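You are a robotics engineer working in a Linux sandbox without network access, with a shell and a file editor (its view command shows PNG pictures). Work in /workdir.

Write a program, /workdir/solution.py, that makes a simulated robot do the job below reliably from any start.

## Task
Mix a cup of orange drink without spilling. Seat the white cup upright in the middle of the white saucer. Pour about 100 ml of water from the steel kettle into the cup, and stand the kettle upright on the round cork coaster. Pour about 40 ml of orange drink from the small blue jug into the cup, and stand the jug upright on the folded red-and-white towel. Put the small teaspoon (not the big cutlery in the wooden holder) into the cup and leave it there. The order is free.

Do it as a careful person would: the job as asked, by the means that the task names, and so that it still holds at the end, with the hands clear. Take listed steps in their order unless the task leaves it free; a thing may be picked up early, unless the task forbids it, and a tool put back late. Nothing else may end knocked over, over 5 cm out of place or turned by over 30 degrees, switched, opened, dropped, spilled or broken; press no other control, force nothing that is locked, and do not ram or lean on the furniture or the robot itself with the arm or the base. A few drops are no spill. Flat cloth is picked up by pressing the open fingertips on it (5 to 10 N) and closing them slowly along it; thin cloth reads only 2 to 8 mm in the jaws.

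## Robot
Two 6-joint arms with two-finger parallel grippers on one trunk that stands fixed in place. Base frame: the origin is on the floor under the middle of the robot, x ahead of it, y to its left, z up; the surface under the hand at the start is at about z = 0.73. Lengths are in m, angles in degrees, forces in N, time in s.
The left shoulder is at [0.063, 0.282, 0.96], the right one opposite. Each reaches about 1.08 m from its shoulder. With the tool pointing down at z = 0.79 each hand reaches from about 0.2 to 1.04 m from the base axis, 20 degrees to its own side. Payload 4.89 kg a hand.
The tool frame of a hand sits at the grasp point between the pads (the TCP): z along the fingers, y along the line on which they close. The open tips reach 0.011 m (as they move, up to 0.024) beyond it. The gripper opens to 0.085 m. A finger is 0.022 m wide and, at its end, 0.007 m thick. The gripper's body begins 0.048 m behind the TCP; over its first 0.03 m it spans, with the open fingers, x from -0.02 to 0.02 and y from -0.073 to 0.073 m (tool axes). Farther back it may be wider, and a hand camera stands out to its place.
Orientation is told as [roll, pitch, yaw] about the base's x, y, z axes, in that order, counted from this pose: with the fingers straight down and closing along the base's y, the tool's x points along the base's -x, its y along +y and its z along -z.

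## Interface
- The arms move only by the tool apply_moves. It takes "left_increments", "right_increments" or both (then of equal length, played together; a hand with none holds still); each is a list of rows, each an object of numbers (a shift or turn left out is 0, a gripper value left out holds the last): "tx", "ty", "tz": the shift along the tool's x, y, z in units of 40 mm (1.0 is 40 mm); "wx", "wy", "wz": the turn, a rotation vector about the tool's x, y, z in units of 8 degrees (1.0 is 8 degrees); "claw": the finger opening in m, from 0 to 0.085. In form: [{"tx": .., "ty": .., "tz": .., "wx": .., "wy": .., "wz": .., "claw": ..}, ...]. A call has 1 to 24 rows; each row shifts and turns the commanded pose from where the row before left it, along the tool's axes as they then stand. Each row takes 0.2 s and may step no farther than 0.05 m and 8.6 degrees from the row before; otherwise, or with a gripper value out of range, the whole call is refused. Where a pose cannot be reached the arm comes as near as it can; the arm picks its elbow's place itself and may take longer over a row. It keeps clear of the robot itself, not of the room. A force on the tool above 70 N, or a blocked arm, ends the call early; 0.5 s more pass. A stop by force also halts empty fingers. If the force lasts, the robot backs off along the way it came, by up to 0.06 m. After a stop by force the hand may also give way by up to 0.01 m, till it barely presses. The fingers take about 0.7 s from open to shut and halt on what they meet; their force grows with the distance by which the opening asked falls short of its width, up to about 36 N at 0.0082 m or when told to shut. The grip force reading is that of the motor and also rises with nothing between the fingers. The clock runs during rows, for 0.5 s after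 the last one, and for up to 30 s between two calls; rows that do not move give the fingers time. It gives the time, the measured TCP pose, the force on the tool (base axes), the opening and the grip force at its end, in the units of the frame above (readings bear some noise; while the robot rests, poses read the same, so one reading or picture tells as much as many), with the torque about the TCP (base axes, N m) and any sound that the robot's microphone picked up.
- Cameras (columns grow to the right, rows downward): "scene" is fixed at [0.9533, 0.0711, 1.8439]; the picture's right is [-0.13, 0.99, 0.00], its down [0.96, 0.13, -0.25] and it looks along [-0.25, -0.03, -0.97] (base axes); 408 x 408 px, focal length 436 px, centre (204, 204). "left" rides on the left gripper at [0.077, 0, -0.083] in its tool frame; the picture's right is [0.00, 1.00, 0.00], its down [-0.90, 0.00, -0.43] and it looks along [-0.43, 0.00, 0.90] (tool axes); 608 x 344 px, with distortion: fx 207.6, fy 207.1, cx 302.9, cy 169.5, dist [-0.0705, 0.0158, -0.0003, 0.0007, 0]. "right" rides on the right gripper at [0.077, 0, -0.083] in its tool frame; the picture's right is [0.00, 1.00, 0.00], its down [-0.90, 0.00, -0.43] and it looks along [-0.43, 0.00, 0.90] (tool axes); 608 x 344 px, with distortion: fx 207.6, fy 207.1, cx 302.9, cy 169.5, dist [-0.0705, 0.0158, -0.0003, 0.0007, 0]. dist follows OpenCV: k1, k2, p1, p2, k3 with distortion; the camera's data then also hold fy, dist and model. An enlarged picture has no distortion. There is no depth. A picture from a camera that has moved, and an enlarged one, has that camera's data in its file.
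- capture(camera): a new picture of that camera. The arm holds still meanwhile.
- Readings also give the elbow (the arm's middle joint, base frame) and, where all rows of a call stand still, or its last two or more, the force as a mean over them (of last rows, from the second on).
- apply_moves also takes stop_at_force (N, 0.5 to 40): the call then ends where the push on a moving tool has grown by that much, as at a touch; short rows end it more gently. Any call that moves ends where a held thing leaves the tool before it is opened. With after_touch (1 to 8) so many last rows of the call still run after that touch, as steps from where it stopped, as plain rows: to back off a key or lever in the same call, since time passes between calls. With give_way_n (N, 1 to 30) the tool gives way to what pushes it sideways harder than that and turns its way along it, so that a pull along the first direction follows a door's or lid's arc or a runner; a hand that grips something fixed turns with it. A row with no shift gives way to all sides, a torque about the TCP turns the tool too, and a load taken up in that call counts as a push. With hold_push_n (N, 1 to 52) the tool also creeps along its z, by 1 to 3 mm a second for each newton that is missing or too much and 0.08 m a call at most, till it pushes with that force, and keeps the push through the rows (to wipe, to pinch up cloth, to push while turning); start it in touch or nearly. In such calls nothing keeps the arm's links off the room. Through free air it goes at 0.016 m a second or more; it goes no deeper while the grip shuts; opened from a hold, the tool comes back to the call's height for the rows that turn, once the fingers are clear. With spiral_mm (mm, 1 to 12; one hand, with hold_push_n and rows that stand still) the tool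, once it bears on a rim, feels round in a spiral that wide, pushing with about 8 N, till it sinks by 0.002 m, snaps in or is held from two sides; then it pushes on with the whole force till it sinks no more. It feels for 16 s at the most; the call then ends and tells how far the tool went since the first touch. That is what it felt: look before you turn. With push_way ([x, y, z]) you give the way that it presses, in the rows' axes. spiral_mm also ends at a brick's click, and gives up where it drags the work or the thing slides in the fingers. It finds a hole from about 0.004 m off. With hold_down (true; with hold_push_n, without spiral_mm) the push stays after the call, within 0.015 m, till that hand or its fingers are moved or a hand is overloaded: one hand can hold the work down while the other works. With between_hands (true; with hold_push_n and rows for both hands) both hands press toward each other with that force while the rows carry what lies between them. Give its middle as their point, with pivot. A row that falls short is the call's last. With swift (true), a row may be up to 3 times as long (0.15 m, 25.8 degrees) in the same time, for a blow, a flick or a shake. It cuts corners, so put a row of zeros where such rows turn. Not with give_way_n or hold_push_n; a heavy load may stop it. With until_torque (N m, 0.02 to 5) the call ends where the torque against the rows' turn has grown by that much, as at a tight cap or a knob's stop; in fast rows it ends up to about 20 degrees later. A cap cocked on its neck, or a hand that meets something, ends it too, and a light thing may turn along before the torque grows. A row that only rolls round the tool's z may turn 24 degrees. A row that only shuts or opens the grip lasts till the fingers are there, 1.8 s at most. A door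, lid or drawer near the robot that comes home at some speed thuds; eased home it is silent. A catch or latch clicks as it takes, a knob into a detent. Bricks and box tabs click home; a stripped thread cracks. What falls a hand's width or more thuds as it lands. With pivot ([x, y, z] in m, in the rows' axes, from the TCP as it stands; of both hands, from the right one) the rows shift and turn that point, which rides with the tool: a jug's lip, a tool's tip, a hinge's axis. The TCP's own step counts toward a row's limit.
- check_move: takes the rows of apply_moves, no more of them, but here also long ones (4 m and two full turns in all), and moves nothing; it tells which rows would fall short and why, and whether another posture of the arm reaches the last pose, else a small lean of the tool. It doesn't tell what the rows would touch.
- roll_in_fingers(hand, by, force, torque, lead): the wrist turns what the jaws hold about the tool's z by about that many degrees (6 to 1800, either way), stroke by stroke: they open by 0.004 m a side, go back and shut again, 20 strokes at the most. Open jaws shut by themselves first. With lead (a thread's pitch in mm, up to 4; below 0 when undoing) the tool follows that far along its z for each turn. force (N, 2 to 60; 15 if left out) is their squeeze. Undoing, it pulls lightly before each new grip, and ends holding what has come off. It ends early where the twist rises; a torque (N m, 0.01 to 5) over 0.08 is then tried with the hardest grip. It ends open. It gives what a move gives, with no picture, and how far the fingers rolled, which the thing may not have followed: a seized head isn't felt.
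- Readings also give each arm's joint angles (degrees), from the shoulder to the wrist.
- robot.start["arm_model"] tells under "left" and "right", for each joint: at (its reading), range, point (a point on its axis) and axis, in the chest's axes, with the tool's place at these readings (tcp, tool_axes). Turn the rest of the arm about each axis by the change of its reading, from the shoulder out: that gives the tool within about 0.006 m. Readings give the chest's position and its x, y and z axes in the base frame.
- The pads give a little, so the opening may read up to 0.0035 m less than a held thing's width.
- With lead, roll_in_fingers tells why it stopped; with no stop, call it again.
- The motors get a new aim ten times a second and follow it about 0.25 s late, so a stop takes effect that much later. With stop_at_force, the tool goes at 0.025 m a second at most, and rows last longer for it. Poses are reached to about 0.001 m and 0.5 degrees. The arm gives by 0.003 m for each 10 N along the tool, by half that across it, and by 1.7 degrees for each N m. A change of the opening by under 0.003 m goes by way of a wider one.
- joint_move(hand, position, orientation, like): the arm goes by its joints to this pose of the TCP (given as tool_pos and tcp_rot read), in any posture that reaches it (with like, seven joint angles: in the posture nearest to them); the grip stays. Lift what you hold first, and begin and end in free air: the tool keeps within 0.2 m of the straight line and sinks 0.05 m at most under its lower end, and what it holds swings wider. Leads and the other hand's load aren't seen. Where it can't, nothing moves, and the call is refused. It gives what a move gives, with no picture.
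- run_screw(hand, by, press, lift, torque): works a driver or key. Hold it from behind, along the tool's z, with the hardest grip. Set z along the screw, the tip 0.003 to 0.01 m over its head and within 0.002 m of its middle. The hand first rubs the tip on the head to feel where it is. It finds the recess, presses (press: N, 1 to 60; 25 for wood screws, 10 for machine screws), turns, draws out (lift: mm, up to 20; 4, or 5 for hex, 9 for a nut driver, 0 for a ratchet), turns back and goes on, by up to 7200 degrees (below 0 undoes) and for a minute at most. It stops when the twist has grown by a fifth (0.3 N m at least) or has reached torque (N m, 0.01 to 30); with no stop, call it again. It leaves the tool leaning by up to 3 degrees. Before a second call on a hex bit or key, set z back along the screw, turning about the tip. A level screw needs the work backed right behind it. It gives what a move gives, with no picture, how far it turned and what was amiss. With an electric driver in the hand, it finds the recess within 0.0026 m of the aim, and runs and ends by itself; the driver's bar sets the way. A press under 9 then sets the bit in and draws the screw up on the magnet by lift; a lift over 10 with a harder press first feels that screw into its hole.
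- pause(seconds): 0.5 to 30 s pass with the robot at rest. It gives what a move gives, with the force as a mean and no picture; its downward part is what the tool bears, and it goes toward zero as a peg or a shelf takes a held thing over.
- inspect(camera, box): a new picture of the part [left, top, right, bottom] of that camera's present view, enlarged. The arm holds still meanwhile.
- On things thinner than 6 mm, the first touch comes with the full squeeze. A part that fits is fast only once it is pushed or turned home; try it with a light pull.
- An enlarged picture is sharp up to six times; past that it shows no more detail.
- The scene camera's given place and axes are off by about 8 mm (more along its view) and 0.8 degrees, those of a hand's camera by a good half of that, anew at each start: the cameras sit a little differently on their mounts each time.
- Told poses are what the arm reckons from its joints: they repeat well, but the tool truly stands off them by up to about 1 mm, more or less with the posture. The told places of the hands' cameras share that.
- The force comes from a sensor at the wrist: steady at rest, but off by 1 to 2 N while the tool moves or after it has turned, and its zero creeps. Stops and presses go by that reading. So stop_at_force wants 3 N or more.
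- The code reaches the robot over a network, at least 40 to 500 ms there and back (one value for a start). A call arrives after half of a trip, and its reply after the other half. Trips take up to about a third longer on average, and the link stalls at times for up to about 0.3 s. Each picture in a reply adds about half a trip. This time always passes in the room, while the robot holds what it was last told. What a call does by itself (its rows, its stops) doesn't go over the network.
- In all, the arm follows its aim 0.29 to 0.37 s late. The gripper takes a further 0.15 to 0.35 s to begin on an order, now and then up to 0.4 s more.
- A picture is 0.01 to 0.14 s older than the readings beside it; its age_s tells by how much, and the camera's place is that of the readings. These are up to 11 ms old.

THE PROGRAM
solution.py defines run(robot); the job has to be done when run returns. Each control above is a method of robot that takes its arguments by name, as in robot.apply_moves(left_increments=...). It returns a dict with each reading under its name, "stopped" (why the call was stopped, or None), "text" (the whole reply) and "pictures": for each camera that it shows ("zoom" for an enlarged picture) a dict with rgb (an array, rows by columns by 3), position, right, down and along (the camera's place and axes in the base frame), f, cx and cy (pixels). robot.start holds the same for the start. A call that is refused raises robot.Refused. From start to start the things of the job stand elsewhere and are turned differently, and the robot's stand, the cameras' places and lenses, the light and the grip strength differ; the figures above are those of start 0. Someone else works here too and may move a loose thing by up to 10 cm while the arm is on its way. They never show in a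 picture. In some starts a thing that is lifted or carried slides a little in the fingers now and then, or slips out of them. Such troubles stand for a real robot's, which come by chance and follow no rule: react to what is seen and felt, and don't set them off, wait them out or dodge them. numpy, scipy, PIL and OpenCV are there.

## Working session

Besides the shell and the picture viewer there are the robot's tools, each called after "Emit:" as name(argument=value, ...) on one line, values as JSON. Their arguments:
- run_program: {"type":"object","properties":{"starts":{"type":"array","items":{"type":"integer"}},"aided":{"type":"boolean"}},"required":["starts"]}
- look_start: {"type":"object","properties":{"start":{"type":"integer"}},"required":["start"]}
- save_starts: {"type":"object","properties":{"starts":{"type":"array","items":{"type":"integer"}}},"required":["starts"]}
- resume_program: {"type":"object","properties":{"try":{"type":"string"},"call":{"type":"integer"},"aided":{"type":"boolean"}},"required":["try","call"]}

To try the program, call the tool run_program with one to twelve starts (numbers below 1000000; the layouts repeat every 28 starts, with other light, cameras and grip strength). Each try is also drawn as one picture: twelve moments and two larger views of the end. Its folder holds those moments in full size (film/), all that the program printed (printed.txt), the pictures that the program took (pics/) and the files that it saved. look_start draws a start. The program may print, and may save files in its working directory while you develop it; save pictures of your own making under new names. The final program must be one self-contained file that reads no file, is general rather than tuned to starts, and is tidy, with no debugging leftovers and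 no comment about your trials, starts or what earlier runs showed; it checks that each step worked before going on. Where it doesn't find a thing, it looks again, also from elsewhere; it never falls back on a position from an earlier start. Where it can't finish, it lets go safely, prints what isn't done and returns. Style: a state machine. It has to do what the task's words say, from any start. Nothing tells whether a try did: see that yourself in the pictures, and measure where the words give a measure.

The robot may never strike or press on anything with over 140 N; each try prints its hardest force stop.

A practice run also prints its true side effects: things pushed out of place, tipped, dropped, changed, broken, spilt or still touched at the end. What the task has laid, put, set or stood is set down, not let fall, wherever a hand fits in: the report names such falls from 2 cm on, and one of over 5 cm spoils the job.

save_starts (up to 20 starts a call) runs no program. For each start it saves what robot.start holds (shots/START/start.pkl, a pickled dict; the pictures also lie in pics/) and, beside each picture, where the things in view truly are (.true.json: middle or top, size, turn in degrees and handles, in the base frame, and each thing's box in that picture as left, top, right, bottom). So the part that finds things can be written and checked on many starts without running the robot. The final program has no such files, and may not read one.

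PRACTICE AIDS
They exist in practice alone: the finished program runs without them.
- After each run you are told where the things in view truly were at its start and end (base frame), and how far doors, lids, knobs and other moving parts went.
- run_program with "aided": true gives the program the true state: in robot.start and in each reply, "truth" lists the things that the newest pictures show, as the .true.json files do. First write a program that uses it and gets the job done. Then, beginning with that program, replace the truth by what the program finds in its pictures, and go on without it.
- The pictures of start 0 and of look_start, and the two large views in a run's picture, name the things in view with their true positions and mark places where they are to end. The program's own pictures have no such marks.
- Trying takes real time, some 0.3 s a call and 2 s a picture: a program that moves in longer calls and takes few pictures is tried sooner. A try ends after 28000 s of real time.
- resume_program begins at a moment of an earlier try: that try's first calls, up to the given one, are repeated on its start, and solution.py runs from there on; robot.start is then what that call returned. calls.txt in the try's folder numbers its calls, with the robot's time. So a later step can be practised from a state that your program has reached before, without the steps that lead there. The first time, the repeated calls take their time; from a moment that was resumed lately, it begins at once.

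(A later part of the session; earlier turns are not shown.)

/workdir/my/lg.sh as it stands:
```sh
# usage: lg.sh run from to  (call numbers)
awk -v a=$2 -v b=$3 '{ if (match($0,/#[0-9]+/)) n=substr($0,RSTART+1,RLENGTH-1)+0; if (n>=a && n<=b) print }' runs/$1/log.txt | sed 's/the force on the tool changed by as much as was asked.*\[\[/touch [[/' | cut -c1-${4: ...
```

Emit:
run_program(starts=[3,7,8,9,11,13,14,16,18,19,21,23], aided=true)

```text
start 3: the program ran to its end; ended at 1272 s after 489 calls; force stops 0; side effects: none; picture: runs/020_start3/film.png
truly, at the start (base frame, m): cup middle [0.628, 0.407, 0.762], turned 75.0 degrees; saucer top [0.774, 0.2, 0.735], turned -90.0 degrees; electric kettle middle [0.97, -0.073, 0.831], turned -69.0 degrees; coaster middle [0.767, -0.002, 0.733], turned 109.0 degrees; milk jug middle [0.487, 0.09, 0.78], turned 43.0 degrees; folded tea towel middle [0.595, -0.327, 0.738], turned -176.0 degrees; teaspoon middle [0.632, 0.107, 0.737], turned 86.0 degrees; kettle lid middle [0.958, -0.04, 0.924], turned to -0.0 degrees (shut 0.0, open 82.0); silver sachet middle [0.787, 0.348, 0.733]
truly, at the end (base frame, m): cup middle [0.778, 0.211, 0.767], turned 75.0 degrees; saucer top [0.774, 0.2, 0.735], turned -90.0 degrees; electric kettle middle [0.802, -0.024, 0.837], turned -32.0 degrees; coaster middle [0.766, -0.001, 0.733], turned 109.0 degrees; milk jug middle [0.583, -0.341, 0.797], turned -168.0 degrees; folded tea towel middle [0.595, -0.327, 0.738], turned -176.0 degrees; teaspoon middle [0.773, 0.164, 0.791], turned 66.0 degrees
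truly, parts that move: kettle lid turns from 0 (shut) to 82 (open) degrees: -0 at the start, -0 to -0 on the way, -0 at the end; kettle switch turns from 0 (shut) to 14 (open) degrees: -0 at the start, -0 to -0 on the way, 0 at the end
The cup holds 41 ml of drink.
The cup holds 99 ml of water.
add_spoon: the teaspoon slipped out of the left hand
add_spoon: the teaspoon is not where it was
add_spoon: the teaspoon is not where it was
add_spoon: the teaspoon is not where it was
add_spoon: the teaspoon is not where it was
Not done: put the teaspoon into the cup

start 7: the program ran to its end; ended at 611 s after 344 calls; force stops 0; side effects: none; picture: runs/020_start7/film.png
truly, at the start (base frame, m): cup middle [0.648, 0.416, 0.762], turned -25.0 degrees; saucer top [0.75, 0.013, 0.735], turned -63.0 degrees; electric kettle middle [0.966, -0.137, 0.831], turned 95.0 degrees; coaster middle [0.705, -0.225, 0.733], turned -54.0 degrees; milk jug middle [0.566, 0.045, 0.78], turned 138.0 degrees; folded tea towel middle [0.484, -0.14, 0.738], turned -64.0 degrees; teaspoon middle [0.419, 0.263, 0.737], turned -57.0 degrees; saucer middle [0.75, 0.013, 0.741], turned -63.0 degrees; kettle switch middle [0.96, -0.081, 0.929], turned to -0.0 degrees (shut 0.0, open 14.0)
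truly, at the end (base frame, m): cup middle [0.765, 0.008, 0.767], turned -19.0 degrees; saucer top [0.75, 0.013, 0.735], turned -63.0 degrees; electric kettle middle [0.713, -0.191, 0.837], turned 79.0 degrees; coaster middle [0.705, -0.227, 0.733], turned -53.0 degrees; milk jug middle [0.467, -0.151, 0.797], turned -145.0 degrees; folded tea towel middle [0.484, -0.14, 0.738], turned -64.0 degrees; teaspoon middle [0.731, -0.011, 0.791], turned 47.0 degrees
truly, parts that move: kettle switch turns from 0 (shut) to 14 (open) degrees: -0 at the start, -0 to -0 on the way, 0 at the end; kettle lid turns from 0 (shut) to 82 (open) degrees: -0 at the start, -0 to -0 on the way, -0 at the end
The cup holds 37 ml of drink.
The cup holds 101 ml of water.

start 8: the program ran to its end; ended at 676 s after 376 calls; force stops 0; side effects: none; picture: runs/020_start8/film.png
truly, at the start (base frame, m): cup middle [0.598, 0.103, 0.762], turned -22.0 degrees; saucer top [0.781, 0.148, 0.735], turned -72.0 degrees; electric kettle middle [0.862, -0.132, 0.831], turned 88.0 degrees; coaster middle [0.695, -0.087, 0.733], turned 12.0 degrees; milk jug middle [0.436, 0.129, 0.78], turned 59.0 degrees; folded tea towel middle [0.452, -0.171, 0.738], turned -134.0 degrees; teaspoon middle [0.493, 0.296, 0.737], turned 139.0 degrees; kettle lid middle [0.861, -0.167, 0.924], turned to -0.0 degrees (shut 0.0, open 82.0); kettle switch middle [0.864, -0.075, 0.929], turned to -0.0 degrees (shut 0.0, open 14.0); silver sachet middle [0.737, 0.348, 0.733]; saucer middle [0.781, 0.148, 0.741], turned -72.0 degrees
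truly, at the end (base frame, m): cup middle [0.795, 0.143, 0.767], turned -13.0 degrees; saucer top [0.781, 0.148, 0.735], turned -72.0 degrees; electric kettle middle [0.686, -0.053, 0.837], turned 105.0 degrees; coaster middle [0.696, -0.088, 0.733], turned 12.0 degrees; milk jug middle [0.444, -0.152, 0.797], turned 118.0 degrees; folded tea towel middle [0.452, -0.171, 0.738], turned -134.0 degrees; teaspoon middle [0.804, 0.123, 0.792], turned 139.0 degrees
truly, parts that move: kettle lid turns from 0 (shut) to 82 (open) degrees: -0 at the start, -0 to -0 on the way, -0 at the end; kettle switch turns from 0 (shut) to 14 (open) degrees: -0 at the start, -0 to -0 on the way, 0 at the end
The cup holds 44 ml of drink.
The cup holds 93 ml of water.

start 9: the program ran to its end; ended at 1037 s after 471 calls; force stops 0; side effects: none; picture: runs/020_start9/film.png
truly, at the start (base frame, m): cup middle [0.664, 0.125, 0.762], turned 73.0 degrees; saucer top [0.862, 0.181, 0.735], turned 16.0 degrees; electric kettle middle [0.974, -0.078, 0.831], turned -101.0 degrees; coaster middle [0.806, -0.312, 0.733], turned -178.0 degrees; milk jug middle [0.736, -0.111, 0.78], turned -83.0 degrees; folded tea towel middle [0.503, -0.262, 0.738], turned -17.0 degrees; teaspoon middle [0.525, 0.137, 0.737], turned -83.0 degrees; kettle switch middle [0.963, -0.133, 0.929], turned to -0.0 degrees (shut 0.0, open 14.0); silver sachet middle [0.787, 0.348, 0.733]
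truly, at the end (base frame, m): cup middle [0.868, 0.194, 0.767], turned 74.0 degrees; saucer top [0.862, 0.181, 0.735], turned 16.0 degrees; electric kettle middle [0.802, -0.349, 0.837], turned -103.0 degrees; coaster middle [0.806, -0.311, 0.733], turned -178.0 degrees; milk jug middle [0.508, -0.245, 0.797], turned 72.0 degrees; folded tea towel middle [0.503, -0.262, 0.738], turned -17.0 degrees; teaspoon middle [0.868, 0.211, 0.791], turned -97.0 degrees; kettle switch middle [0.79, -0.404, 0.935], turned to 0.0 degrees (shut 0.0, open 14.0)
truly, parts that move: kettle switch turns from 0 (shut) to 14 (open) degrees: -0 at the start, -0 to -0 on the way, 0 at the end; kettle lid turns from 0 (shut) to 82 (open) degrees: -0 at the start, -0 to -0 on the way, -0 at the end
The cup holds 41 ml of drink.
The cup holds 92 ml of water.

start 11: the program ran to its end; ended at 716 s after 382 calls; force stops 0; side effects: none; picture: runs/020_start11/film.png
truly, at the start (base frame, m): cup middle [0.622, 0.124, 0.762], turned 176.0 degrees; saucer top [0.843, 0.144, 0.735], turned -120.0 degrees; electric kettle middle [0.971, -0.185, 0.831], turned -13.0 degrees; coaster middle [0.757, -0.088, 0.733], turned -167.0 degrees; milk jug middle [0.653, 0.018, 0.78], turned 1.0 degrees; folded tea towel middle [0.565, -0.261, 0.738], turned 146.0 degrees; teaspoon middle [0.435, 0.115, 0.737], turned -135.0 degrees; silver sachet middle [0.787, 0.348, 0.733]; saucer middle [0.843, 0.144, 0.741], turned -120.0 degrees; kettle lid middle [0.937, -0.177, 0.924], turned to -0.0 degrees (shut 0.0, open 82.0)
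truly, at the end (base frame, m): cup middle [0.829, 0.143, 0.767], turned 180.0 degrees; saucer top [0.843, 0.144, 0.735], turned -120.0 degrees; electric kettle middle [0.783, -0.114, 0.837], turned -51.0 degrees; coaster middle [0.756, -0.088, 0.733], turned -167.0 degrees; milk jug middle [0.562, -0.26, 0.797], turned 57.0 degrees; folded tea towel middle [0.565, -0.261, 0.738], turned 146.0 degrees; teaspoon middle [0.869, 0.164, 0.792], turned -135.0 degrees
truly, parts that move: kettle lid turns from 0 (shut) to 82 (open) degrees: -0 at the start, -0 to -0 on the way, -0 at the end; kettle switch turns from 0 (shut) to 14 (open) degrees: -0 at the start, -0 to -0 on the way, 0 at the end
The cup holds 39 ml of drink.
The cup holds 93 ml of water.

start 13: the program ran to its end; ended at 204 s after 75 calls; force stops 0; side effects: none; picture: runs/020_start13/film.png
truly, at the start (base frame, m): cup middle [0.713, -0.034, 0.762], turned -10.0 degrees; saucer top [0.848, 0.164, 0.735], turned -147.0 degrees; electric kettle middle [0.928, -0.216, 0.831], turned -95.0 degrees; coaster middle [0.682, -0.299, 0.733], turned -4.0 degrees; milk jug middle [0.539, -0.057, 0.78], turned 167.0 degrees; folded tea towel middle [0.496, -0.286, 0.738], turned 64.0 degrees; teaspoon middle [0.438, 0.059, 0.737], turned 8.0 degrees; silver sachet middle [0.787, 0.348, 0.733]; saucer middle [0.848, 0.164, 0.741], turned -147.0 degrees
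truly, at the end (base frame, m): cup middle [0.837, 0.175, 0.767], turned 141.0 degrees; saucer top [0.848, 0.164, 0.735], turned -147.0 degrees; electric kettle middle [0.928, -0.216, 0.831], turned -95.0 degrees; coaster middle [0.682, -0.299, 0.733], turned -4.0 degrees; milk jug middle [0.539, -0.057, 0.78], turned 167.0 degrees; folded tea towel middle [0.496, -0.286, 0.738], turned 64.0 degrees; teaspoon middle [0.438, 0.059, 0.737], turned 8.0 degrees; saucer middle [0.848, 0.164, 0.741], turned -147.0 degrees; silver sachet middle [0.787, 0.348, 0.733]; wooden cutlery holder middle [1.038, 0.149, 0.776], turned -91.0 degrees; matt spoon middle [1.047, 0.137, 0.805], turned -35.0 degrees; matt fork middle [1.055, 0.135, 0.806], turned -51.0 degrees; matt spoon middle [1.05, 0.144, 0.802], turned -41.0 degrees; kettle lid middle [0.931, -0.182, 0.924], turned to -0.0 degrees (shut 0.0, open 82.0); kettle switch middle [0.923, -0.273, 0.929], turned to -0.0 degrees (shut 0.0, open 14.0)
truly, parts that move: kettle switch turns from 0 (shut) to 14 (open) degrees: -0 at the start, -0 to -0 on the way, -0 at the end; kettle lid turns from 0 (shut) to 82 (open) degrees: -0 at the start, -0 to -0 on the way, -0 at the end
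seat_cup: no free way for the right arm
recover: no free way for the right arm
recover: no free way for the right arm
recover: no free way for the right arm
recover: no free way for the right arm
recover: no free way for the right arm
Not done: seat the cup on the saucer
Not done: pour the orange drink
Not done: stand the jug on the towel
Not done: pour the water
Not done: stand the kettle on the coaster
Not done: put the teaspoon into the cup

start 14: the program ran to its end; ended at 620 s after 359 calls; force stops 0; side effects: none; picture: runs/020_start14/film.png
truly, at the start (base frame, m): cup middle [0.606, 0.205, 0.762], turned -7.0 degrees; saucer top [0.801, 0.239, 0.735], turned -123.0 degrees; electric kettle middle [0.943, -0.101, 0.831], turned 125.0 degrees; coaster middle [0.712, -0.297, 0.733], turned 149.0 degrees; milk jug middle [0.7, 0.059, 0.78], turned -93.0 degrees; folded tea towel middle [0.47, -0.071, 0.738], turned -53.0 degrees; teaspoon middle [0.401, 0.123, 0.737], turned -70.0 degrees; silver sachet middle [0.737, 0.398, 0.733]; kettle switch middle [0.911, -0.055, 0.929], turned to -0.0 degrees (shut 0.0, open 14.0); kettle lid middle [0.963, -0.13, 0.924], turned to -0.0 degrees (shut 0.0, open 82.0); saucer middle [0.801, 0.239, 0.741], turned -123.0 degrees; car leaflet middle [0.759, -0.502, 0.729], its own corners [[0.896, -0.383, 0.729], [0.601, -0.412, 0.729], [0.622, -0.621, 0.729], [0.917, -0.592, 0.73]], 100% lying open
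truly, at the end (base frame, m): cup middle [0.815, 0.238, 0.767], turned -9.0 degrees; saucer top [0.801, 0.239, 0.735], turned -123.0 degrees; electric kettle middle [0.692, -0.267, 0.837], turned 125.0 degrees; coaster middle [0.713, -0.298, 0.733], turned 149.0 degrees; milk jug middle [0.454, -0.056, 0.797], turned 132.0 degrees; folded tea towel middle [0.47, -0.071, 0.738], turned -53.0 degrees; teaspoon middle [0.788, 0.271, 0.792], turned -70.0 degrees; kettle lid middle [0.712, -0.296, 0.93], turned to -0.0 degrees (shut 0.0, open 82.0); kettle switch middle [0.66, -0.22, 0.935], turned to 0.0 degrees (shut 0.0, open 14.0)
truly, parts that move: kettle switch turns from 0 (shut) to 14 (open) degrees: -0 at the start, -0 to -0 on the way, 0 at the end; kettle lid turns from 0 (shut) to 82 (open) degrees: -0 at the start, -0 to -0 on the way, -0 at the end
The cup holds 36 ml of drink.
The cup holds 109 ml of water.

start 16: the program ran to its end; ended at 823 s after 359 calls; force stops 0; side effects: none; picture: runs/020_start16/film.png
truly, at the start (base frame, m): cup middle [0.644, 0.203, 0.762], turned -139.0 degrees; saucer top [0.856, 0.075, 0.735], turned -163.0 degrees; electric kettle middle [0.944, -0.248, 0.831], turned -103.0 degrees; coaster middle [0.755, -0.214, 0.733], turned -90.0 degrees; milk jug middle [0.659, -0.116, 0.78], turned -98.0 degrees; folded tea towel middle [0.489, -0.343, 0.738], turned 87.0 degrees; teaspoon middle [0.453, 0.153, 0.737], turned 146.0 degrees; kettle switch middle [0.931, -0.304, 0.929], turned to -0.0 degrees (shut 0.0, open 14.0); kettle lid middle [0.952, -0.214, 0.924], turned to -0.0 degrees (shut 0.0, open 82.0)
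truly, at the end (base frame, m): cup middle [0.841, 0.066, 0.767], turned -151.0 degrees; saucer top [0.856, 0.075, 0.735], turned -163.0 degrees; electric kettle middle [0.766, -0.251, 0.837], turned -66.0 degrees; coaster middle [0.755, -0.212, 0.733], turned -90.0 degrees; milk jug middle [0.489, -0.321, 0.797], turned 72.0 degrees; folded tea towel middle [0.489, -0.343, 0.738], turned 87.0 degrees; teaspoon middle [0.881, 0.054, 0.792], turned 145.0 degrees
truly, parts that move: kettle switch turns from 0 (shut) to 14 (open) degrees: -0 at the start, -0 to -0 on the way, 0 at the end; kettle lid turns from 0 (shut) to 82 (open) degrees: -0 at the start, -0 to -0 on the way, -0 at the end
The cup holds 39 ml of drink.
The cup holds 101 ml of water.

start 18: the program crashed; ended at 1434 s after 594 calls; force stops 0; side effects: kettle is still touched; picture: runs/020_start18/film.png
truly, at the start (base frame, m): cup middle [0.644, 0.371, 0.762], turned 118.0 degrees; saucer top [0.838, 0.256, 0.735], turned 18.0 degrees; electric kettle middle [0.953, -0.025, 0.831], turned -94.0 degrees; coaster middle [0.732, -0.173, 0.733], turned -2.0 degrees; milk jug middle [0.621, 0.139, 0.78], turned -146.0 degrees; folded tea towel middle [0.544, -0.216, 0.738], turned 66.0 degrees; teaspoon middle [0.479, 0.109, 0.737], turned 123.0 degrees; silver sachet middle [0.787, 0.398, 0.733]; saucer middle [0.838, 0.256, 0.741], turned 18.0 degrees; kettle switch middle [0.949, -0.081, 0.929], turned to -0.0 degrees (shut 0.0, open 14.0); kettle lid middle [0.955, 0.01, 0.924], turned to -0.0 degrees (shut 0.0, open 82.0)
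truly, at the end (base frame, m): cup middle [0.831, 0.266, 0.767], turned 117.0 degrees; saucer top [0.838, 0.256, 0.735], turned 18.0 degrees; electric kettle middle [0.643, 0.134, 0.831], turned -139.0 degrees; coaster middle [0.732, -0.173, 0.733], turned -2.0 degrees; milk jug middle [0.547, -0.196, 0.797], turned 84.0 degrees; folded tea towel middle [0.544, -0.216, 0.738], turned 66.0 degrees; teaspoon middle [0.479, 0.109, 0.737], turned 123.0 degrees; kettle switch middle [0.6, 0.097, 0.929], turned to 0.0 degrees (shut 0.0, open 14.0); kettle lid middle [0.67, 0.156, 0.924], turned to -0.0 degrees (shut 0.0, open 82.0); saucer middle [0.838, 0.256, 0.741], turned 18.0 degrees; silver sachet middle [0.787, 0.398, 0.733]; matt spoon middle [1.047, 0.223, 0.805], turned -35.0 degrees; matt fork middle [1.055, 0.221, 0.806], turned -51.0 degrees; matt spoon middle [1.05, 0.23, 0.802], turned -41.0 degrees
truly, parts that move: kettle switch turns from 0 (shut) to 14 (open) degrees: -0 at the start, -0 to 3.9 on the way, 0 at the end; kettle lid turns from 0 (shut) to 82 (open) degrees: -0 at the start, -0 to -0 on the way, -0 at the end
The cup holds 40 ml of drink.
pour_water: the kettle is not seen in the hand
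pour_water: the kettle is not seen in the hand
pour_water: the kettle is not seen in the hand
pour_water: the kettle is not seen in the hand
Traceback (most recent call last):
  File "solution.py", line 1872, in run
    _S['job'] = Job(robot); _S['job'].run()
                            ~~~~~~~~~~~~~^^
  File "solution.py", line 1624, in run
    state = state()
  File "solution.py", line 1818, in g
    r = f(self, *a, **k)
  File "solution.py", line 1715, in pour_water
    water = self.hands.pour(arm, self.drink + WATER_ML) - self.drink
            ~~~~~~~~~~~~~~~^^^^^^^^^^^^^^^^^^^^^^^^^^^^
  File "solution.py", line 1516, in pour
    self.eyes.find_rim(cup, watcher)
    ~~~~~~~~~~~~~~~~~~^^^^^^^^^^^^^^
  File "solution.py", line 1818, in g
    r = f(self, *a, **k)
  File "solution.py", line 1203, in find_rim
    pose, share = fit_rim(self.snap(arm, cup.place + 0.045 * Z, 0.062), cup.pose, 0.01)
                          ~~~~~~~~~^^^^^^^^^^^^^^^^^^^^^^^^^^^^^^^^^^^
  File "solution.py", line 1824, in snap
    v = _snap(self, arm, target, half); _S['fits'] = 0
  File "solution.py", line 1074, in snap
    picture = self.link.call("inspect", camera=arm.side, box=box)["pictures"]["zoom"]
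              ~~~~~~~~~~~~~~^^^^^^^^^^^^^^^^^^^^^^^^^^^^^^^^^^^^^
  File "solution.py", line 1807, in call
    if _time.time() - _S['t0'] > _S.get('limit', 5000): raise RuntimeError('real time limit')
                                                        ^^^^^^^^^^^^^^^^^^^^^^^^^^^^^^^^^^^^^
RuntimeError: real time limit

start 19: the program ran to its end; ended at 709 s after 419 calls; force stops 0; side effects: none; picture: runs/020_start19/film.png
truly, at the start (base frame, m): cup middle [0.704, 0.317, 0.762], turned -78.0 degrees; saucer top [0.77, 0.08, 0.735], turned 50.0 degrees; electric kettle middle [1.02, -0.226, 0.831], turned -48.0 degrees; coaster middle [0.773, -0.236, 0.733], turned 115.0 degrees; milk jug middle [0.576, -0.071, 0.78], turned 19.0 degrees; folded tea towel middle [0.537, -0.314, 0.738], turned -104.0 degrees; teaspoon middle [0.477, 0.141, 0.737], turned 120.0 degrees; kettle lid middle [0.997, -0.2, 0.924], turned to -0.0 degrees (shut 0.0, open 82.0); kettle switch middle [1.058, -0.269, 0.929], turned to -0.0 degrees (shut 0.0, open 14.0)
truly, at the end (base frame, m): cup middle [0.772, 0.064, 0.767], turned -74.0 degrees; saucer top [0.77, 0.08, 0.735], turned 50.0 degrees; electric kettle middle [0.793, -0.264, 0.837], turned -43.0 degrees; coaster middle [0.772, -0.235, 0.733], turned 115.0 degrees; milk jug middle [0.522, -0.318, 0.797], turned -159.0 degrees; folded tea towel middle [0.537, -0.314, 0.738], turned -104.0 degrees; teaspoon middle [0.784, 0.05, 0.792], turned 120.0 degrees
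truly, parts that move: kettle lid turns from 0 (shut) to 82 (open) degrees: -0 at the start, -0 to -0 on the way, -0 at the end; kettle switch turns from 0 (shut) to 14 (open) degrees: -0 at the start, -0 to -0 on the way, 0 at the end
The cup holds 41 ml of drink.
The cup holds 94 ml of water.

start 21: the program crashed; ended at 1417 s after 641 calls; force stops 0; side effects: none; picture: runs/020_start21/film.png
truly, at the start (base frame, m): cup middle [0.58, 0.239, 0.762], turned -72.0 degrees; saucer top [0.731, 0.15, 0.735], turned -90.0 degrees; electric kettle middle [0.889, -0.174, 0.831], turned -12.0 degrees; coaster middle [0.644, -0.256, 0.733], turned 140.0 degrees; milk jug middle [0.378, -0.087, 0.78], turned -176.0 degrees; folded tea towel middle [0.424, -0.295, 0.738], turned 178.0 degrees; teaspoon middle [0.425, 0.324, 0.737], turned -12.0 degrees; kettle lid middle [0.854, -0.166, 0.924], turned to -0.0 degrees (shut 0.0, open 82.0); saucer middle [0.731, 0.15, 0.741], turned -90.0 degrees; silver sachet middle [0.737, 0.298, 0.733]; kettle switch middle [0.944, -0.186, 0.929], turned to -0.0 degrees (shut 0.0, open 14.0)
truly, at the end (base frame, m): cup middle [0.74, 0.137, 0.767], turned -69.0 degrees; saucer top [0.731, 0.15, 0.735], turned -90.0 degrees; electric kettle middle [0.608, -0.266, 0.837], turned -163.0 degrees; coaster middle [0.642, -0.253, 0.733], turned 140.0 degrees; milk jug middle [0.416, -0.285, 0.797], turned 135.0 degrees; folded tea towel middle [0.424, -0.295, 0.738], turned 178.0 degrees; teaspoon middle [0.716, 0.13, 0.789], turned 55.0 degrees; kettle lid middle [0.642, -0.256, 0.93], turned to -0.0 degrees (shut 0.0, open 82.0); kettle switch middle [0.554, -0.283, 0.935], turned to 0.0 degrees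 (shut 0.0, open 14.0)
truly, parts that move: kettle lid turns from 0 (shut) to 82 (open) degrees: -0 at the start, -0 to -0 on the way, -0 at the end; kettle switch turns from 0 (shut) to 14 (open) degrees: -0 at the start, -0 to -0 on the way, 0 at the end
The cup holds 41 ml of drink.
The cup holds 94 ml of water.
park_kettle: the kettle does not come to stand
add_spoon: the teaspoon slipped out of the left hand
add_spoon: the teaspoon is not where it was
add_spoon: the teaspoon is not where it was
add_spoon: the teaspoon is not where it was
add_spoon: the teaspoon is not where it was
Traceback (most recent call last):
  File "solution.py", line 1872, in run
    _S['job'] = Job(robot); _S['job'].run()
                            ~~~~~~~~~~~~~^^
  File "solution.py", line 1624, in run
    state = state()
  File "solution.py", line 1818, in g
    r = f(self, *a, **k)
  File "solution.py", line 1654, in verify
    if step in self.done and not self.stands(thing):
                                 ~~~~~~~~~~~^^^^^^^
  File "solution.py", line 1744, in stands
    self.eyes.spot(thing.support, self.eyes.locate(thing))
                                  ~~~~~~~~~~~~~~~~^^^^^^^
  File "solution.py", line 1153, in locate
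    view = self.look(arm, thing.place + Z * thing.level * 0.7, 0.12 + 0.4 * thing.level,
  File "solution.py", line 1090, in look
    return self.snap(arm, target, half)
           ~~~~~~~~~^^^^^^^^^^^^^^^^^^^
  File "solution.py", line 1824, in snap
    v = _snap(self, arm, target, half); _S['fits'] = 0
  File "solution.py", line 1074, in snap
    picture = self.link.call("inspect", camera=arm.side, box=box)["pictures"]["zoom"]
              ~~~~~~~~~~~~~~^^^^^^^^^^^^^^^^^^^^^^^^^^^^^^^^^^^^^
  File "solution.py", line 1807, in call
    if _time.time() - _S['t0'] > _S.get('limit', 5000): raise RuntimeError('real time limit')
                                                        ^^^^^^^^^^^^^^^^^^^^^^^^^^^^^^^^^^^^^
RuntimeError: real time limit

start 23: the program crashed; ended at 1447 s after 525 calls; force stops 0; side effects: none; picture: runs/020_start23/film.png
truly, at the start (base frame, m): cup middle [0.62, 0.126, 0.762], turned -90.0 degrees; saucer top [0.77, 0.109, 0.735], turned -13.0 degrees; electric kettle middle [0.961, -0.245, 0.831], turned -80.0 degrees; coaster middle [0.735, -0.283, 0.733], turned -31.0 degrees; milk jug middle [0.638, -0.074, 0.78], turned 151.0 degrees; folded tea towel middle [0.508, -0.316, 0.738], turned 54.0 degrees; teaspoon middle [0.518, 0.114, 0.737], turned -106.0 degrees; saucer middle [0.77, 0.109, 0.741], turned -13.0 degrees
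truly, at the end (base frame, m): cup middle [0.771, 0.094, 0.767], turned -87.0 degrees; saucer top [0.77, 0.109, 0.735], turned -13.0 degrees; electric kettle middle [0.745, -0.303, 0.837], turned -65.0 degrees; coaster middle [0.723, -0.268, 0.733], turned -33.0 degrees; milk jug middle [0.517, -0.327, 0.797], turned -60.0 degrees; folded tea towel middle [0.508, -0.316, 0.738], turned 54.0 degrees; teaspoon middle [0.518, 0.114, 0.737], turned -106.0 degrees; saucer middle [0.77, 0.109, 0.741], turned -13.0 degrees; kettle lid middle [0.731, -0.271, 0.93], turned to -0.0 degrees (shut 0.0, open 82.0); silver sachet middle [0.787, 0.348, 0.733]; kettle switch middle [0.769, -0.354, 0.935], turned to 0.0 degrees (shut 0.0, open 14.0)
truly, parts that move: kettle lid turns from 0 (shut) to 82 (open) degrees: -0 at the start, -0 to -0 on the way, -0 at the end; kettle switch turns from 0 (shut) to 14 (open) degrees: -0 at the start, -0 to -0 on the way, 0 at the end
pour_drink: the jug has slid too far in the fingers
The cup holds 37 ml of drink.
The cup holds 94 ml of water.
park_kettle: the kettle does not come to stand
park_kettle: the kettle does not come to stand
recover: the kettle does not come to stand
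park_kettle: the kettle does not come to stand
recover: the kettle does not come to stand
Traceback (most recent call last):
  File "solution.py", line 1872, in run
    _S['job'] = Job(robot); _S['job'].run()
                            ~~~~~~~~~~~~~^^
  File "solution.py", line 1624, in run
    state = state()
  File "solution.py", line 1818, in g
    r = f(self, *a, **k)
  File "solution.py", line 1730, in add_spoon
    arm = self.take(self.spoon, self.planner.spoon_holds)
  File "solution.py", line 1765, in take
    return self.hands.take(hold)
           ~~~~~~~~~~~~~~~^^^^^^
  File "solution.py", line 1818, in g
    r = f(self, *a, **k)
  File "solution.py", line 1403, in take
    self.room.travel(arm, grasp.approach(thing.pose)[0])
    ~~~~~~~~~~~~~~~~^^^^^^^^^^^^^^^^^^^^^^^^^^^^^^^^^^^^
  File "solution.py", line 1016, in travel
    arm.follow(arm.frames(angles)[4])
    ~~~~~~~~~~^^^^^^^^^^^^^^^^^^^^^^^
  File "solution.py", line 844, in follow
    stopped = self.send(self.rows_through(poses), **({"stop_at_force": touch} if touch else {}))
  File "solution.py", line 800, in send
    stopped = self.link.call("apply_moves", **{f"{self.side}_increments": rows}, **options)["stopped"]
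              ~~~~~~~~~~~~~~^^^^^^^^^^^^^^^^^^^^^^^^^^^^^^^^^^^^^^^^^^^^^^^^^^^^^^^^^^^^^^^
  File "solution.py", line 1807, in call
    if _time.time() - _S['t0'] > _S.get('limit', 5000): raise RuntimeError('real time limit')
                                                        ^^^^^^^^^^^^^^^^^^^^^^^^^^^^^^^^^^^^^
RuntimeError: real time limit
```

```bash
cd /workdir; for s in 3 7 8 9 11 13 14 16 18 19 21 23; do echo "== $s $(grep '========' runs/020_start$s/log.txt | awk '{printf "%s:%d/%s ", substr($3,1,9),$1,$6}' | cut -c1-330)"; done; grep -h WEIGH runs/020_start{7,8,9,11,14}/log.txt | cut -c1-110
```

```text
== 3 survey:0/0 calibrate:63/194 seat_cup:138/288 pour_drin:232/483 park_jug:369/1331 pour_wate:471/1562 park_kett:598/2984 add_spoon:643/3104 recover:687/3253 survey:698/3288 add_spoon:753/3463 recover:805/3564 survey:810/3571 add_spoon:868/3729 recover:920/3802 survey:925/3811 add_spoon:982/3992 recover:1038/4114 survey:1044/4122 a
== 7 survey:0/0 calibrate:54/192 seat_cup:122/276 pour_drin:211/492 park_jug:315/1268 pour_wate:368/1394 park_kett:474/2404 add_spoon:519/2519 verify:591/2692 finish:606/2729 
== 8 survey:0/0 calibrate:19/67 seat_cup:77/151 pour_drin:156/319 park_jug:280/1133 pour_wate:372/1361 park_kett:549/3333 add_spoon:600/3450 verify:654/3554 finish:671/3586 
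== 9 survey:0/0 calibrate:62/208 seat_cup:138/308 pour_drin:225/481 park_jug:488/1544 pour_wate:655/1964 park_kett:834/3839 add_spoon:952/4134 verify:1013/4222 finish:1032/4260 
== 11 survey:0/0 calibrate:54/185 seat_cup:124/273 pour_drin:202/429 park_jug:318/1222 pour_wate:478/1663 park_kett:604/2847 add_spoon:644/2970 verify:697/3139 finish:712/3179 
== 13 survey:0/0 calibrate:57/195 seat_cup:132/296 recover:203/441 recover:203/442 recover:203/442 recover:203/442 recover:203/443 give_up:203/443 
== 14 survey:0/0 calibrate:54/184 seat_cup:123/266 pour_drin:211/464 park_jug:311/1159 pour_wate:384/1352 park_kett:497/2694 add_spoon:545/2804 verify:601/2944 finish:615/2996 
== 16 survey:0/0 calibrate:62/186 seat_cup:141/284 pour_drin:225/439 park_jug:382/1253 pour_wate:570/1704 park_kett:697/3099 add_spoon:742/3222 verify:799/3364 finish:818/3404 
== 18 survey:0/0 calibrate:57/207 seat_cup:130/305 pour_drin:203/456 park_jug:357/1405 pour_wate:531/1844 recover:680/2630 survey:714/2696 pour_wate:765/2829 recover:872/3382 survey:906/3467 pour_wate:961/3615 recover:1077/3938 survey:1111/4028 pour_wate:1166/4181 recover:1283/4644 survey:1318/4741 pour_wate:1370/4888 
== 19 survey:0/0 calibrate:54/202 seat_cup:124/300 pour_drin:198/453 park_jug:349/1389 pour_wate:423/1571 park_kett:593/3437 add_spoon:637/3542 verify:688/3638 finish:705/3666 
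== 21 survey:0/0 calibrate:54/199 seat_cup:123/299 pour_drin:183/424 park_jug:324/1377 pour_wate:418/1625 park_kett:559/2932 recover:594/3050 survey:633/3172 park_kett:682/3331 add_spoon:805/3587 recover:876/3706 survey:887/3735 add_spoon:938/3892 recover:997/4011 survey:1002/4021 add_spoon:1055/4133 recover:1111/4253 survey:1116/4266
== 23 survey:0/0 calibrate:21/79 seat_cup:85/172 pour_drin:163/331 recover:206/398 survey:226/427 pour_drin:289/561 park_jug:463/1445 pour_wate:557/1658 park_kett:714/3260 recover:759/3395 survey:810/3504 park_kett:872/3666 recover:976/3876 recover:1011/3969 survey:1054/4060 park_kett:1118/4187 recover:1219/4454 recover:1254/4549 surv
 225.8 #98 WEIGH empty hand [0.0, -0.4, 0.1] [0.06, -0.01, 0.02]
 240.6 #103 WEIGH lifted [-0.3, -0.3, -4.0] [0.01, -0.07, 0.0]
 343.7 #191 WEIGH hovering [-1.4, -1.4, -4.8] [0.31, -0.19, -0.11]
 359.7 #197 WEIGH released [-0.2, -0.8, -0.4] [0.13, -0.04, 0.02]
 175.4 #72 WEIGH empty hand [-0.6, 0.6, 0.1] [-0.07, -0.05, 0.03]
 193.7 #77 WEIGH lifted [-0.8, -0.1, -3.3] [0.01, -0.1, 0.04]
 346.3 #187 WEIGH hovering [-1.0, 1.4, -2.7] [-0.18, -0.08, 0.0]
 362.9 #193 WEIGH released [-0.7, -0.7, -0.3] [0.07, -0.11, 0.03]
 272.1 #87 WEIGH empty hand [0.1, 0.0, 0.2] [-0.02, 0.0, 0.02]
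 288.8 #92 WEIGH released [0.2, 0.5, -0.4] [-0.06, 0.03, 0.01]
 315.7 #101 WEIGH empty hand [-0.4, 0.4, 0.1] [-0.04, -0.07, -0.03]
 330.8 #106 WEIGH lifted [0.0, -0.6, -3.3] [0.09, -0.01, -0.01]
 622.3 #264 WEIGH hovering [-2.9, 2.1, 4.9] [0.12, -0.43, 0.17]
 644.4 #271 WEIGH released [0.5, -1.3, 0.3] [0.18, 0.08, -0.06]
 221.3 #86 WEIGH empty hand [0.2, 0.1, 0.4] [-0.01, 0.01, 0.0]
 234.7 #91 WEIGH lifted [0.4, 0.1, -3.6] [-0.03, 0.07, -0.01]
 447.4 #234 WEIGH hovering [-0.7, -0.9, -2.6] [0.13, -0.11, -0.01]
 468.2 #240 WEIGH released [0.4, 0.1, -0.7] [-0.06, 0.11, -0.01]
 230.1 #86 WEIGH empty hand [-0.2, 0.0, 0.2] [-0.01, -0.03, 0.0]
 245.2 #91 WEIGH lifted [-0.1, 0.1, -3.8] [0.01, -0.01, -0.01]
 360.9 #193 WEIGH hovering [0.8, 6.0, -5.3] [-0.77, -0.04, -0.03]
 375.7 #199 WEIGH released [0.3, 0.3, -0.5] [-0.05, 0.01, -0.02]
```

```bash
cd /workdir; for s in 3 21; do echo == $s; grep -A14 -m1 "add_spoon ====" runs/020_start$s/log.txt | cut -c1-170; done; echo == 13; tail -32 runs/020_start13/log.txt | head -16 | cut -c1-170; for s in 21 23; do echo == $s; grep -A22 -m1 "park_kettle ====" runs/020_start$s/log.txt | sed 's/the force on the tool changed by as much as was asked.*\[\[/touch [[/' | cut -c1-190; done
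```

```text
== 3
 643.8 #309 add_spoon ======== real 3104
 654.9 #312 spot True 0.73 rim0.92 cup [0.774 0.196 0.735] y75 t0.0 err[ 0 -1  0] dy0.1 true_t0.0
 658.6 #314 spot True 0.65 0.66 teaspoon [0.633 0.106 0.73 ] y86 t0.0 err[ 1 -1  0] dy-0.3 true_t0.0
 665.0 #317 glance True 0.7 teaspoon [0.632 0.106 0.73 ] y86 t0.0 err[ 0 -1  0] dy-0.3 true_t0.0
 672.0 #319 take left w0.0087 F[-0.2  0.4  0.3] z[-0. -0. -1.] teaspoon [0.632 0.106 0.73 ] y86 t0.0 err[0 0 0] dy-0.3 true_t3.0
 687.6 #324 STOP stopped in row 9 (left hand): the held thing left the tool; the commanded pose is now the measured one [[0.3, -0.5, -0.9], [-1.6, -2.2, 1.2]]
 687.6 #324 PRINT add_spoon: the teaspoon slipped out of the left hand
 687.6 #324 recover ======== real 3253
 687.6 #324 let_go teaspoon [0.772 0.158 0.828] y86 t45.8 err[ 1 -1 42] dy19.5 true_t47.0
 698.4 #327 survey ======== real 3288
 753.3 #348 survey wall 1.094 missing ['teaspoon']
    cup [0.774 0.195 0.735] y75 t0.0 err[ 0 -2  0] dy0.1 true_t0.0
    jug [ 0.601 -0.339  0.746] y-168 t0.0 err[-1 -2 -1] dy-0.2 true_t0.0
    kettle [ 0.772 -0.004  0.736] y-33 t0.0 err[1 0 1] dy-0.7 true_t0.0
    teaspoon [0.772 0.158 0.828] y86 t45.8 err[ 1 -1 42] dy19.5 true_t47.0
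== 21
 805.8 #448 add_spoon ======== real 3587
 815.1 #451 spot True 0.73 rim1.00 cup [0.734 0.15  0.735] y-73 t0.0 err[ 0 -1  0] dy-3.5 true_t0.0
 820.0 #453 spot True 0.72 0.77 teaspoon [0.425 0.324 0.73 ] y-12 t0.0 err[0 0 0] dy0.4 true_t0.0
 829.5 #457 glance True 0.76 teaspoon [0.425 0.324 0.73 ] y-12 t0.0 err[0 0 0] dy0.4 true_t0.0
 835.5 #459 take left w0.0084 F[-0.1 -0.3  0.2] z[-0. -0. -1.] teaspoon [0.425 0.324 0.73 ] y-12 t0.0 err[0 0 0] dy0.4 true_t2.0
 876.4 #476 STOP stopped in row 22 (left hand): the held thing left the tool; the commanded pose is now the measured one [[0.2, 0.0, -0.1], [0.7, -3.6, -2.3]]
 876.4 #476 PRINT add_spoon: the teaspoon slipped out of the left hand
 876.4 #476 recover ======== real 3706
 876.4 #476 let_go teaspoon [0.704 0.13  0.828] y33 t46.0 err[-8  2 44] dy-14.6 true_t44.0
 887.5 #479 survey ======== real 3735
 938.6 #500 survey wall 1.046 missing []
    cup [0.732 0.15  0.735] y-73 t0.0 err[-2 -1  0] dy-3.5 true_t0.0
    jug [ 0.431 -0.299  0.746] y139 t0.0 err[ 1  0 -1] dy4.0 true_t0.0
    kettle [ 0.642 -0.255  0.736] y-162 t0.0 err[-1  0  0] dy0.7 true_t0.0
    teaspoon [ 1.045 -0.433  0.73 ] y-99 t0.0 err[ 332 -559  -54] dy-153.6 true_t43.0
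== 13
 155.5 #52 track True 0.59 k1 cup [ 0.719 -0.008  0.766] y9 t0.2 err[ 0 -2  0] dy-1.7 true_t1.0 w0.0059 Fz-2.6
 159.0 #54 track True 0.8 k1 cup [0.738 0.017 0.766] y29 t0.2 err[ 2 -3  0] dy-1.0 true_t0.0 w0.0059 Fz-4.3
 162.6 #56 track True 0.88 k1 cup [0.757 0.044 0.766] y49 t0.2 err[ 2 -3 -1] dy-1.2 true_t0.0 w0.0059 Fz-4.1
 166.1 #58 track True 0.82 k1 cup [0.776 0.069 0.767] y68 t0.2 err[ 2 -2  1] dy-1.7 true_t1.0 w0.0059 Fz-4.6
 169.6 #60 track True 0.7 k1 cup [0.797 0.094 0.768] y88 t0.4 err[ 2 -1  0] dy-0.9 true_t0.0 w0.0059 Fz-3.7
 173.3 #62 track True 0.31 k25 cup [0.814 0.12  0.771] y108 t1.1 err[ 1 -1  1] dy-0.7 true_t1.0 w0.0059 Fz-6.2
 179.6 #64 track True 0.62 k1 cup [0.835 0.147 0.769] y128 t0.1 err[ 0 -2  1] dy-1.1 true_t1.0 w0.0059 Fz-5.9
 182.6 #66 track True 0.69 k1 cup [0.847 0.161 0.77 ] y139 t0.4 err[ 1 -2  1] dy-0.7 true_t2.0 w0.0059 Fz-6.5
 186.9 #68 spot True 0.65 0.91 saucer [0.849 0.164 0.73 ] y2 t0.0 err[ 1  0 -6]
 193.1 #71 track True 0.77 k1 cup [0.848 0.163 0.761] y140 t0.2 err[ 0 -2  1] dy-1.3 true_t1.0 w0.0059 Fz-5.4
 197.8 #72 STOP stopped in row 17 (right hand): the force on the tool changed by as much as was asked; the commanded pose now lies on the row's line, as far along as the 
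 197.8 #72 lower touch True dz [0.78  1.029 0.931] F[ 0.1  0.  -1.6] w0.0059 cup [0.849 0.164 0.736] y140 t0.5 err[ 0 -2  1] dy-1.3 true_t0.0
 197.8 #73 track True 0.84 k1 cup [0.849 0.164 0.736] y140 t0.5 err[ 0 -2  0] dy-1.3 true_t0.0 w0.0059 Fz-1.6
 197.8 #73 let_go cup [0.848 0.163 0.735] y139 t0.0 err[-1 -3 -1] dy-1.5 true_t0.0
 203.7 #75 PRINT seat_cup: no free way for the right arm
 203.7 #75 recover ======== real 441
== 21
 559.9 #362 park_kettle ======== real 2932
 571.6 #367 spot True 0.87 0.64 coaster [ 0.644 -0.254  0.73 ] y-2 t0.0 err[0 2 0]
 573.8 #369 track False 0.33 k7 kettle [ 0.645 -0.259  0.78 ] y-80 t1.7 err[ 16   5 -11] dy-4.6 true_t1.7 w0.0444 Fz-13.2
 581.7 #371 lower touch False dz [-0.907  1.998 -5.774] F[ 1.5 -2.8  0.5] w0.0444 kettle [ 0.644 -0.253  0.73 ] y-80 t1.6 err[ 16   6 -10] dy-4.5 true_t3.5
 588.2 #373 lower touch False dz [-1.263  0.218 -7.152] F[ 1.6 -2.1  0.1] w0.0452 kettle [ 0.643 -0.254  0.729] y-80 t1.3 err[ 16   6 -12] dy-4.7 true_t3.5
 594.7 #375 lower touch False dz [-0.194  3.857 -4.734] F[ 1.3 -2.3  1.1] w0.0447 kettle [ 0.645 -0.251  0.731] y-80 t2.1 err[16  5 -9] dy-4.7 true_t3.6
 594.7 #375 PRINT park_kettle: the kettle does not come to stand
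 594.7 #375 recover ======== real 3050
 595.7 #376 put_down 
 614.5 #384 STOP stopped in row 22 (right hand): touch [[1.2, -0.8, -0.7], [0.9, -0.2, -7.8]]
 614.5 #384 lower touch True dz [1.787 8.244 1.946] F[ 0.9 -0.2 -7.8] w0.0429 kettle [ 0.702 -0.053  0.732] y-94 t3.3 err[10 -2  4] dy-3.8 true_t1.2
 614.5 #384 let_go kettle [ 0.7   -0.061  0.73 ] y-94 t0.0 err[ 7  1 -3] dy-3.4 true_t1.2
 633.4 #389 survey ======== real 3172
 682.8 #410 survey wall 1.046 missing []
    cup [0.734 0.151 0.735] y-73 t0.0 err[0 0 0] dy-3.5 true_t0.0
    jug [ 0.428 -0.299  0.746] y136 t0.0 err[-1  0 -1] dy2.7 true_t0.0
    kettle [ 0.699 -0.061  0.73 ] y-91 t0.0 err[0 0 1] dy-0.3 true_t0.0
    teaspoon [0.427 0.323 0.73 ] y-12 t0.0 err[ 2 -1  0] dy0.4 true_t0.0
    cutlery holder [0.955 0.159 0.73 ] y88 t0.0
    saucer [0.731 0.151 0.73 ] y0 t0.0 err[0 1 0]
    towel [ 0.422 -0.294  0.73 ] y-1 t0.0 err[-2  1  0]
    coaster [ 0.643 -0.253  0.73 ] y-0 t0.0 err[1 0 0]
 682.8 #410 park_kettle ======== real 3331
== 23
 714.3 #318 park_kettle ======== real 3260
 731.5 #324 spot True 0.89 0.66 coaster [ 0.736 -0.286  0.73 ] y-13 t0.0 err[ 1 -3  0]
 734.8 #326 track False 0.42 k7 kettle [ 0.736 -0.284  0.785] y-62 t0.2 err[28 17 -9] dy-8.3 true_t4.6 w0.0505 Fz-12.0
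 744.0 #328 lower touch False dz [-3.773  2.716 -5.395] F[ 1.7 -1.6 -2.9] w0.0499 kettle [ 0.732 -0.282  0.731] y-63 t2.2 err[29 15 -5] dy-8.2 true_t3.5
 751.6 #330 lower touch False dz [-8.293 12.004  4.59 ] F[ 1.5 -2.4 -2.6] w0.0467 kettle [ 0.728 -0.272  0.741] y-62 t6.1 err[25  9 10] dy-7.3 true_t1.8
 759.1 #332 lower touch False dz [-9.183 16.869 10.629] F[ 2.1 -1.9 -1.5] w0.042 kettle [ 0.727 -0.267  0.747] y-62 t8.5 err[20  1 21] dy-6.4 true_t0.0
 759.1 #332 PRINT park_kettle: the kettle does not come to stand
 759.1 #332 recover ======== real 3395
 760.7 #333 put_down 
 781.8 #340 lower touch False dz [-13.195  16.466  13.246] F[-0.4 -0.9  2.5] w0.0389 kettle [ 0.839 -0.14   0.743] y-54 t8.7 err[16  0 24] dy-5.0 true_t0.0
 789.8 #342 STOP stopped in row 21 (right hand): touch [[0.9, -2.8, 2.0], [-0.3, 0.8, -3.3]]
 789.8 #342 lower touch True dz [-11.671  14.333  14.273] F[-0.3  0.8 -3.3] w0.0339 kettle [ 0.841 -0.142  0.744] y-54 t8.2 err[10 -3 24] dy-3.0 true_t0.0
 789.8 #342 let_go kettle [ 0.852 -0.156  0.73 ] y-54 t0.0 err[5 4 1] dy-3.0 true_t0.0
 810.2 #347 survey ======== real 3504
 872.5 #368 survey wall 1.097 missing []
    cup [0.771 0.108 0.735] y-90 t0.0 err[ 0 -1  0] dy-3.1 true_t0.0
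    jug [ 0.508 -0.312  0.746] y-61 t0.0 err[ 1 -2 -1] dy-0.7 true_t0.0
    kettle [ 0.853 -0.158  0.73 ] y-52 t0.0 err[ 2 -1  1] dy-0.6 true_t0.0
    teaspoon [0.521 0.115 0.73 ] y-107 t0.0 err[3 1 0] dy-1.2 true_t0.0
    cutlery holder [1.044 0.121 0.73 ] y-1 t0.0
    saucer [0.771 0.11  0.73 ] y-0 t0.0 err[1 1 0]
    towel [ 0.509 -0.312  0.73 ] y55 t0.0 err[1 4 0]
    coaster [ 0.733 -0.28   0.73 ] y9 t0.0 err[2 0 0]
```

```bash
cd /workdir; f(){ bash my/lg.sh $1 $2 $3 200 | grep -v "^    " | sed 's/ k1 / /; s/True //; s/^ *//' | cut -c1-135; }; echo == 9; f 020_start9 196 272 | awk 'NR%3==1 || !/track/' ; echo == 14;  f 020_start14 172 200
```

```text
== 9
474.7 #197 gauge 41.1 ml rim0.94
485.2 #203 track 0.72 jug [0.902 0.297 0.812] y72 t15.3 err[ 1 -1 -4] dy-0.1 true_t13.0 w0.0712 Fz4.9
488.8 #205 PRINT The cup holds 41 ml of drink.
488.8 #205 park_jug ======== real 1544
498.6 #211 track 0.59 jug [0.885 0.273 0.83 ] y72 t0.3 err[2 2 1] dy0.0 true_t2.0 w0.0712 Fz5.1
511.3 #217 track 0.59 jug [0.834 0.2   0.829] y72 t0.3 err[ 2  0 -1] dy0.2 true_t1.0 w0.0712 Fz4.6
524.5 #223 track 0.61 jug [0.782 0.128 0.83 ] y72 t0.5 err[ 2  0 -2] dy0.8 true_t1.0 w0.0712 Fz4.4
533.4 #229 track 0.68 jug [0.73  0.055 0.83 ] y72 t0.2 err[ 3  0 -2] dy0.8 true_t1.0 w0.0712 Fz4.8
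542.2 #235 track 0.58 jug [ 0.678 -0.018  0.83 ] y72 t0.1 err[ 2  0 -2] dy0.8 true_t1.0 w0.0712 Fz5.3
551.1 #241 track 0.61 jug [ 0.627 -0.091  0.83 ] y72 t0.0 err[ 2 -1 -3] dy0.8 true_t0.0 w0.0712 Fz4.7
560.1 #247 track 0.57 jug [ 0.575 -0.163  0.83 ] y72 t0.4 err[ 3  1 -2] dy0.9 true_t1.0 w0.0712 Fz4.9
580.2 #253 track False 0.28 k25 jug [ 0.523 -0.237  0.83 ] y72 t0.2 err[ 1  0 -3] dy0.3 true_t0.0 w0.0712 Fz4.9
602.1 #259 track False 0.24 k25 jug [ 0.506 -0.261  0.781] y72 t0.3 err[ 2 -1 -2] dy0.8 true_t0.0 w0.0712 Fz5.0
613.2 #261 spot 0.71 0.51 towel [ 0.502 -0.263  0.73 ] y73 t0.0 err[-1 -1  0]
622.3 #264 WEIGH hovering [-2.9, 2.1, 4.9] [0.12, -0.43, 0.17]
628.5 #266 STOP stopped in row 7 (left hand): touch [[1.0, -0.4, -2.6], [0.2, -3.2, -2.2]]
628.5 #266 lower touch dz [0.513 1.579 3.818] F[ 1.  -0.4 -2.6] w0.0712 jug [ 0.504 -0.261  0.75 ] y72 t0.8 err[2 3 3] dy-0.1 true_t1.0
628.5 #267 track False 0.24 k25 jug [ 0.504 -0.261  0.75 ] y72 t0.8 err[2 3 3] dy-0.1 true_t1.0 w0.0712 Fz-2.6
628.5 #267 let_go jug [ 0.504 -0.262  0.746] y72 t0.0 err[2 3 0] dy-0.0 true_t1.0
644.4 #271 WEIGH released [0.5, -1.3, 0.3] [0.18, 0.08, -0.06]
== 14
328.9 #172 track 0.76 jug [0.592 0.131 0.775] y132 t0.2 err[-1  1  0] dy-0.0 true_t0.0 w0.0707 Fz-6.1
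331.0 #174 track 0.75 jug [0.577 0.107 0.777] y132 t0.2 err[-1  0  0] dy-0.0 true_t0.0 w0.0707 Fz-5.2
333.2 #176 track 0.66 jug [0.561 0.082 0.776] y132 t0.2 err[-1  1  0] dy-0.0 true_t0.0 w0.0707 Fz-5.7
335.4 #178 track 0.68 jug [0.545 0.057 0.779] y132 t0.2 err[-1  1  0] dy-0.0 true_t0.0 w0.0707 Fz-5.8
337.6 #180 track 0.69 jug [0.531 0.033 0.778] y132 t0.3 err[-2  2  1] dy-0.0 true_t1.0 w0.0707 Fz-5.2
339.8 #182 track 0.63 jug [0.514 0.008 0.779] y132 t0.2 err[-1  1  0] dy-0.0 true_t0.0 w0.0707 Fz-6.1
341.9 #184 track 0.66 jug [ 0.499 -0.017  0.78 ] y132 t0.3 err[-2  2  2] dy0.1 true_t1.0 w0.0707 Fz-5.9
344.0 #186 track 0.56 jug [ 0.483 -0.041  0.781] y132 t0.2 err[-1  1  0] dy0.1 true_t0.0 w0.0707 Fz-5.7
346.1 #188 track False 0.17 k25 jug [ 0.467 -0.065  0.781] y132 t0.2 err[-1  1  0] dy-0.0 true_t0.0 w0.0707 Fz-5.3
353.6 #190 spot 0.67 0.6 towel [ 0.465 -0.074  0.73 ] y38 t0.0 err[-5 -3  0]
355.4 #192 track False 0.12 k25 jug [ 0.465 -0.069  0.772] y132 t0.1 err[-2  1  0] dy-0.0 true_t0.0 w0.0707 Fz-5.5
360.9 #193 WEIGH hovering [0.8, 6.0, -5.3] [-0.77, -0.04, -0.03]
364.9 #194 STOP stopped in row 17 (left hand): touch [[-0.5, 0.1, -2.0], [-2.5, 2.5, -1.2]]
364.9 #194 lower touch dz [-0.18   0.491  1.001] F[-0.5  0.1 -2. ] w0.0707 jug [ 0.466 -0.069  0.747] y132 t0.2 err[-1  1  0] dy-0.0 tr
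364.9 #195 track 0.7 jug [ 0.466 -0.069  0.747] y132 t0.2 err[-1  1  0] dy-0.0 true_t0.0 w0.0707 Fz-2.0
364.9 #195 let_go jug [ 0.466 -0.07   0.746] y132 t0.0 err[-1  1 -1] dy-0.0 true_t0.0
375.7 #199 WEIGH released [0.3, 0.3, -0.5] [-0.05, 0.01, -0.02]
```

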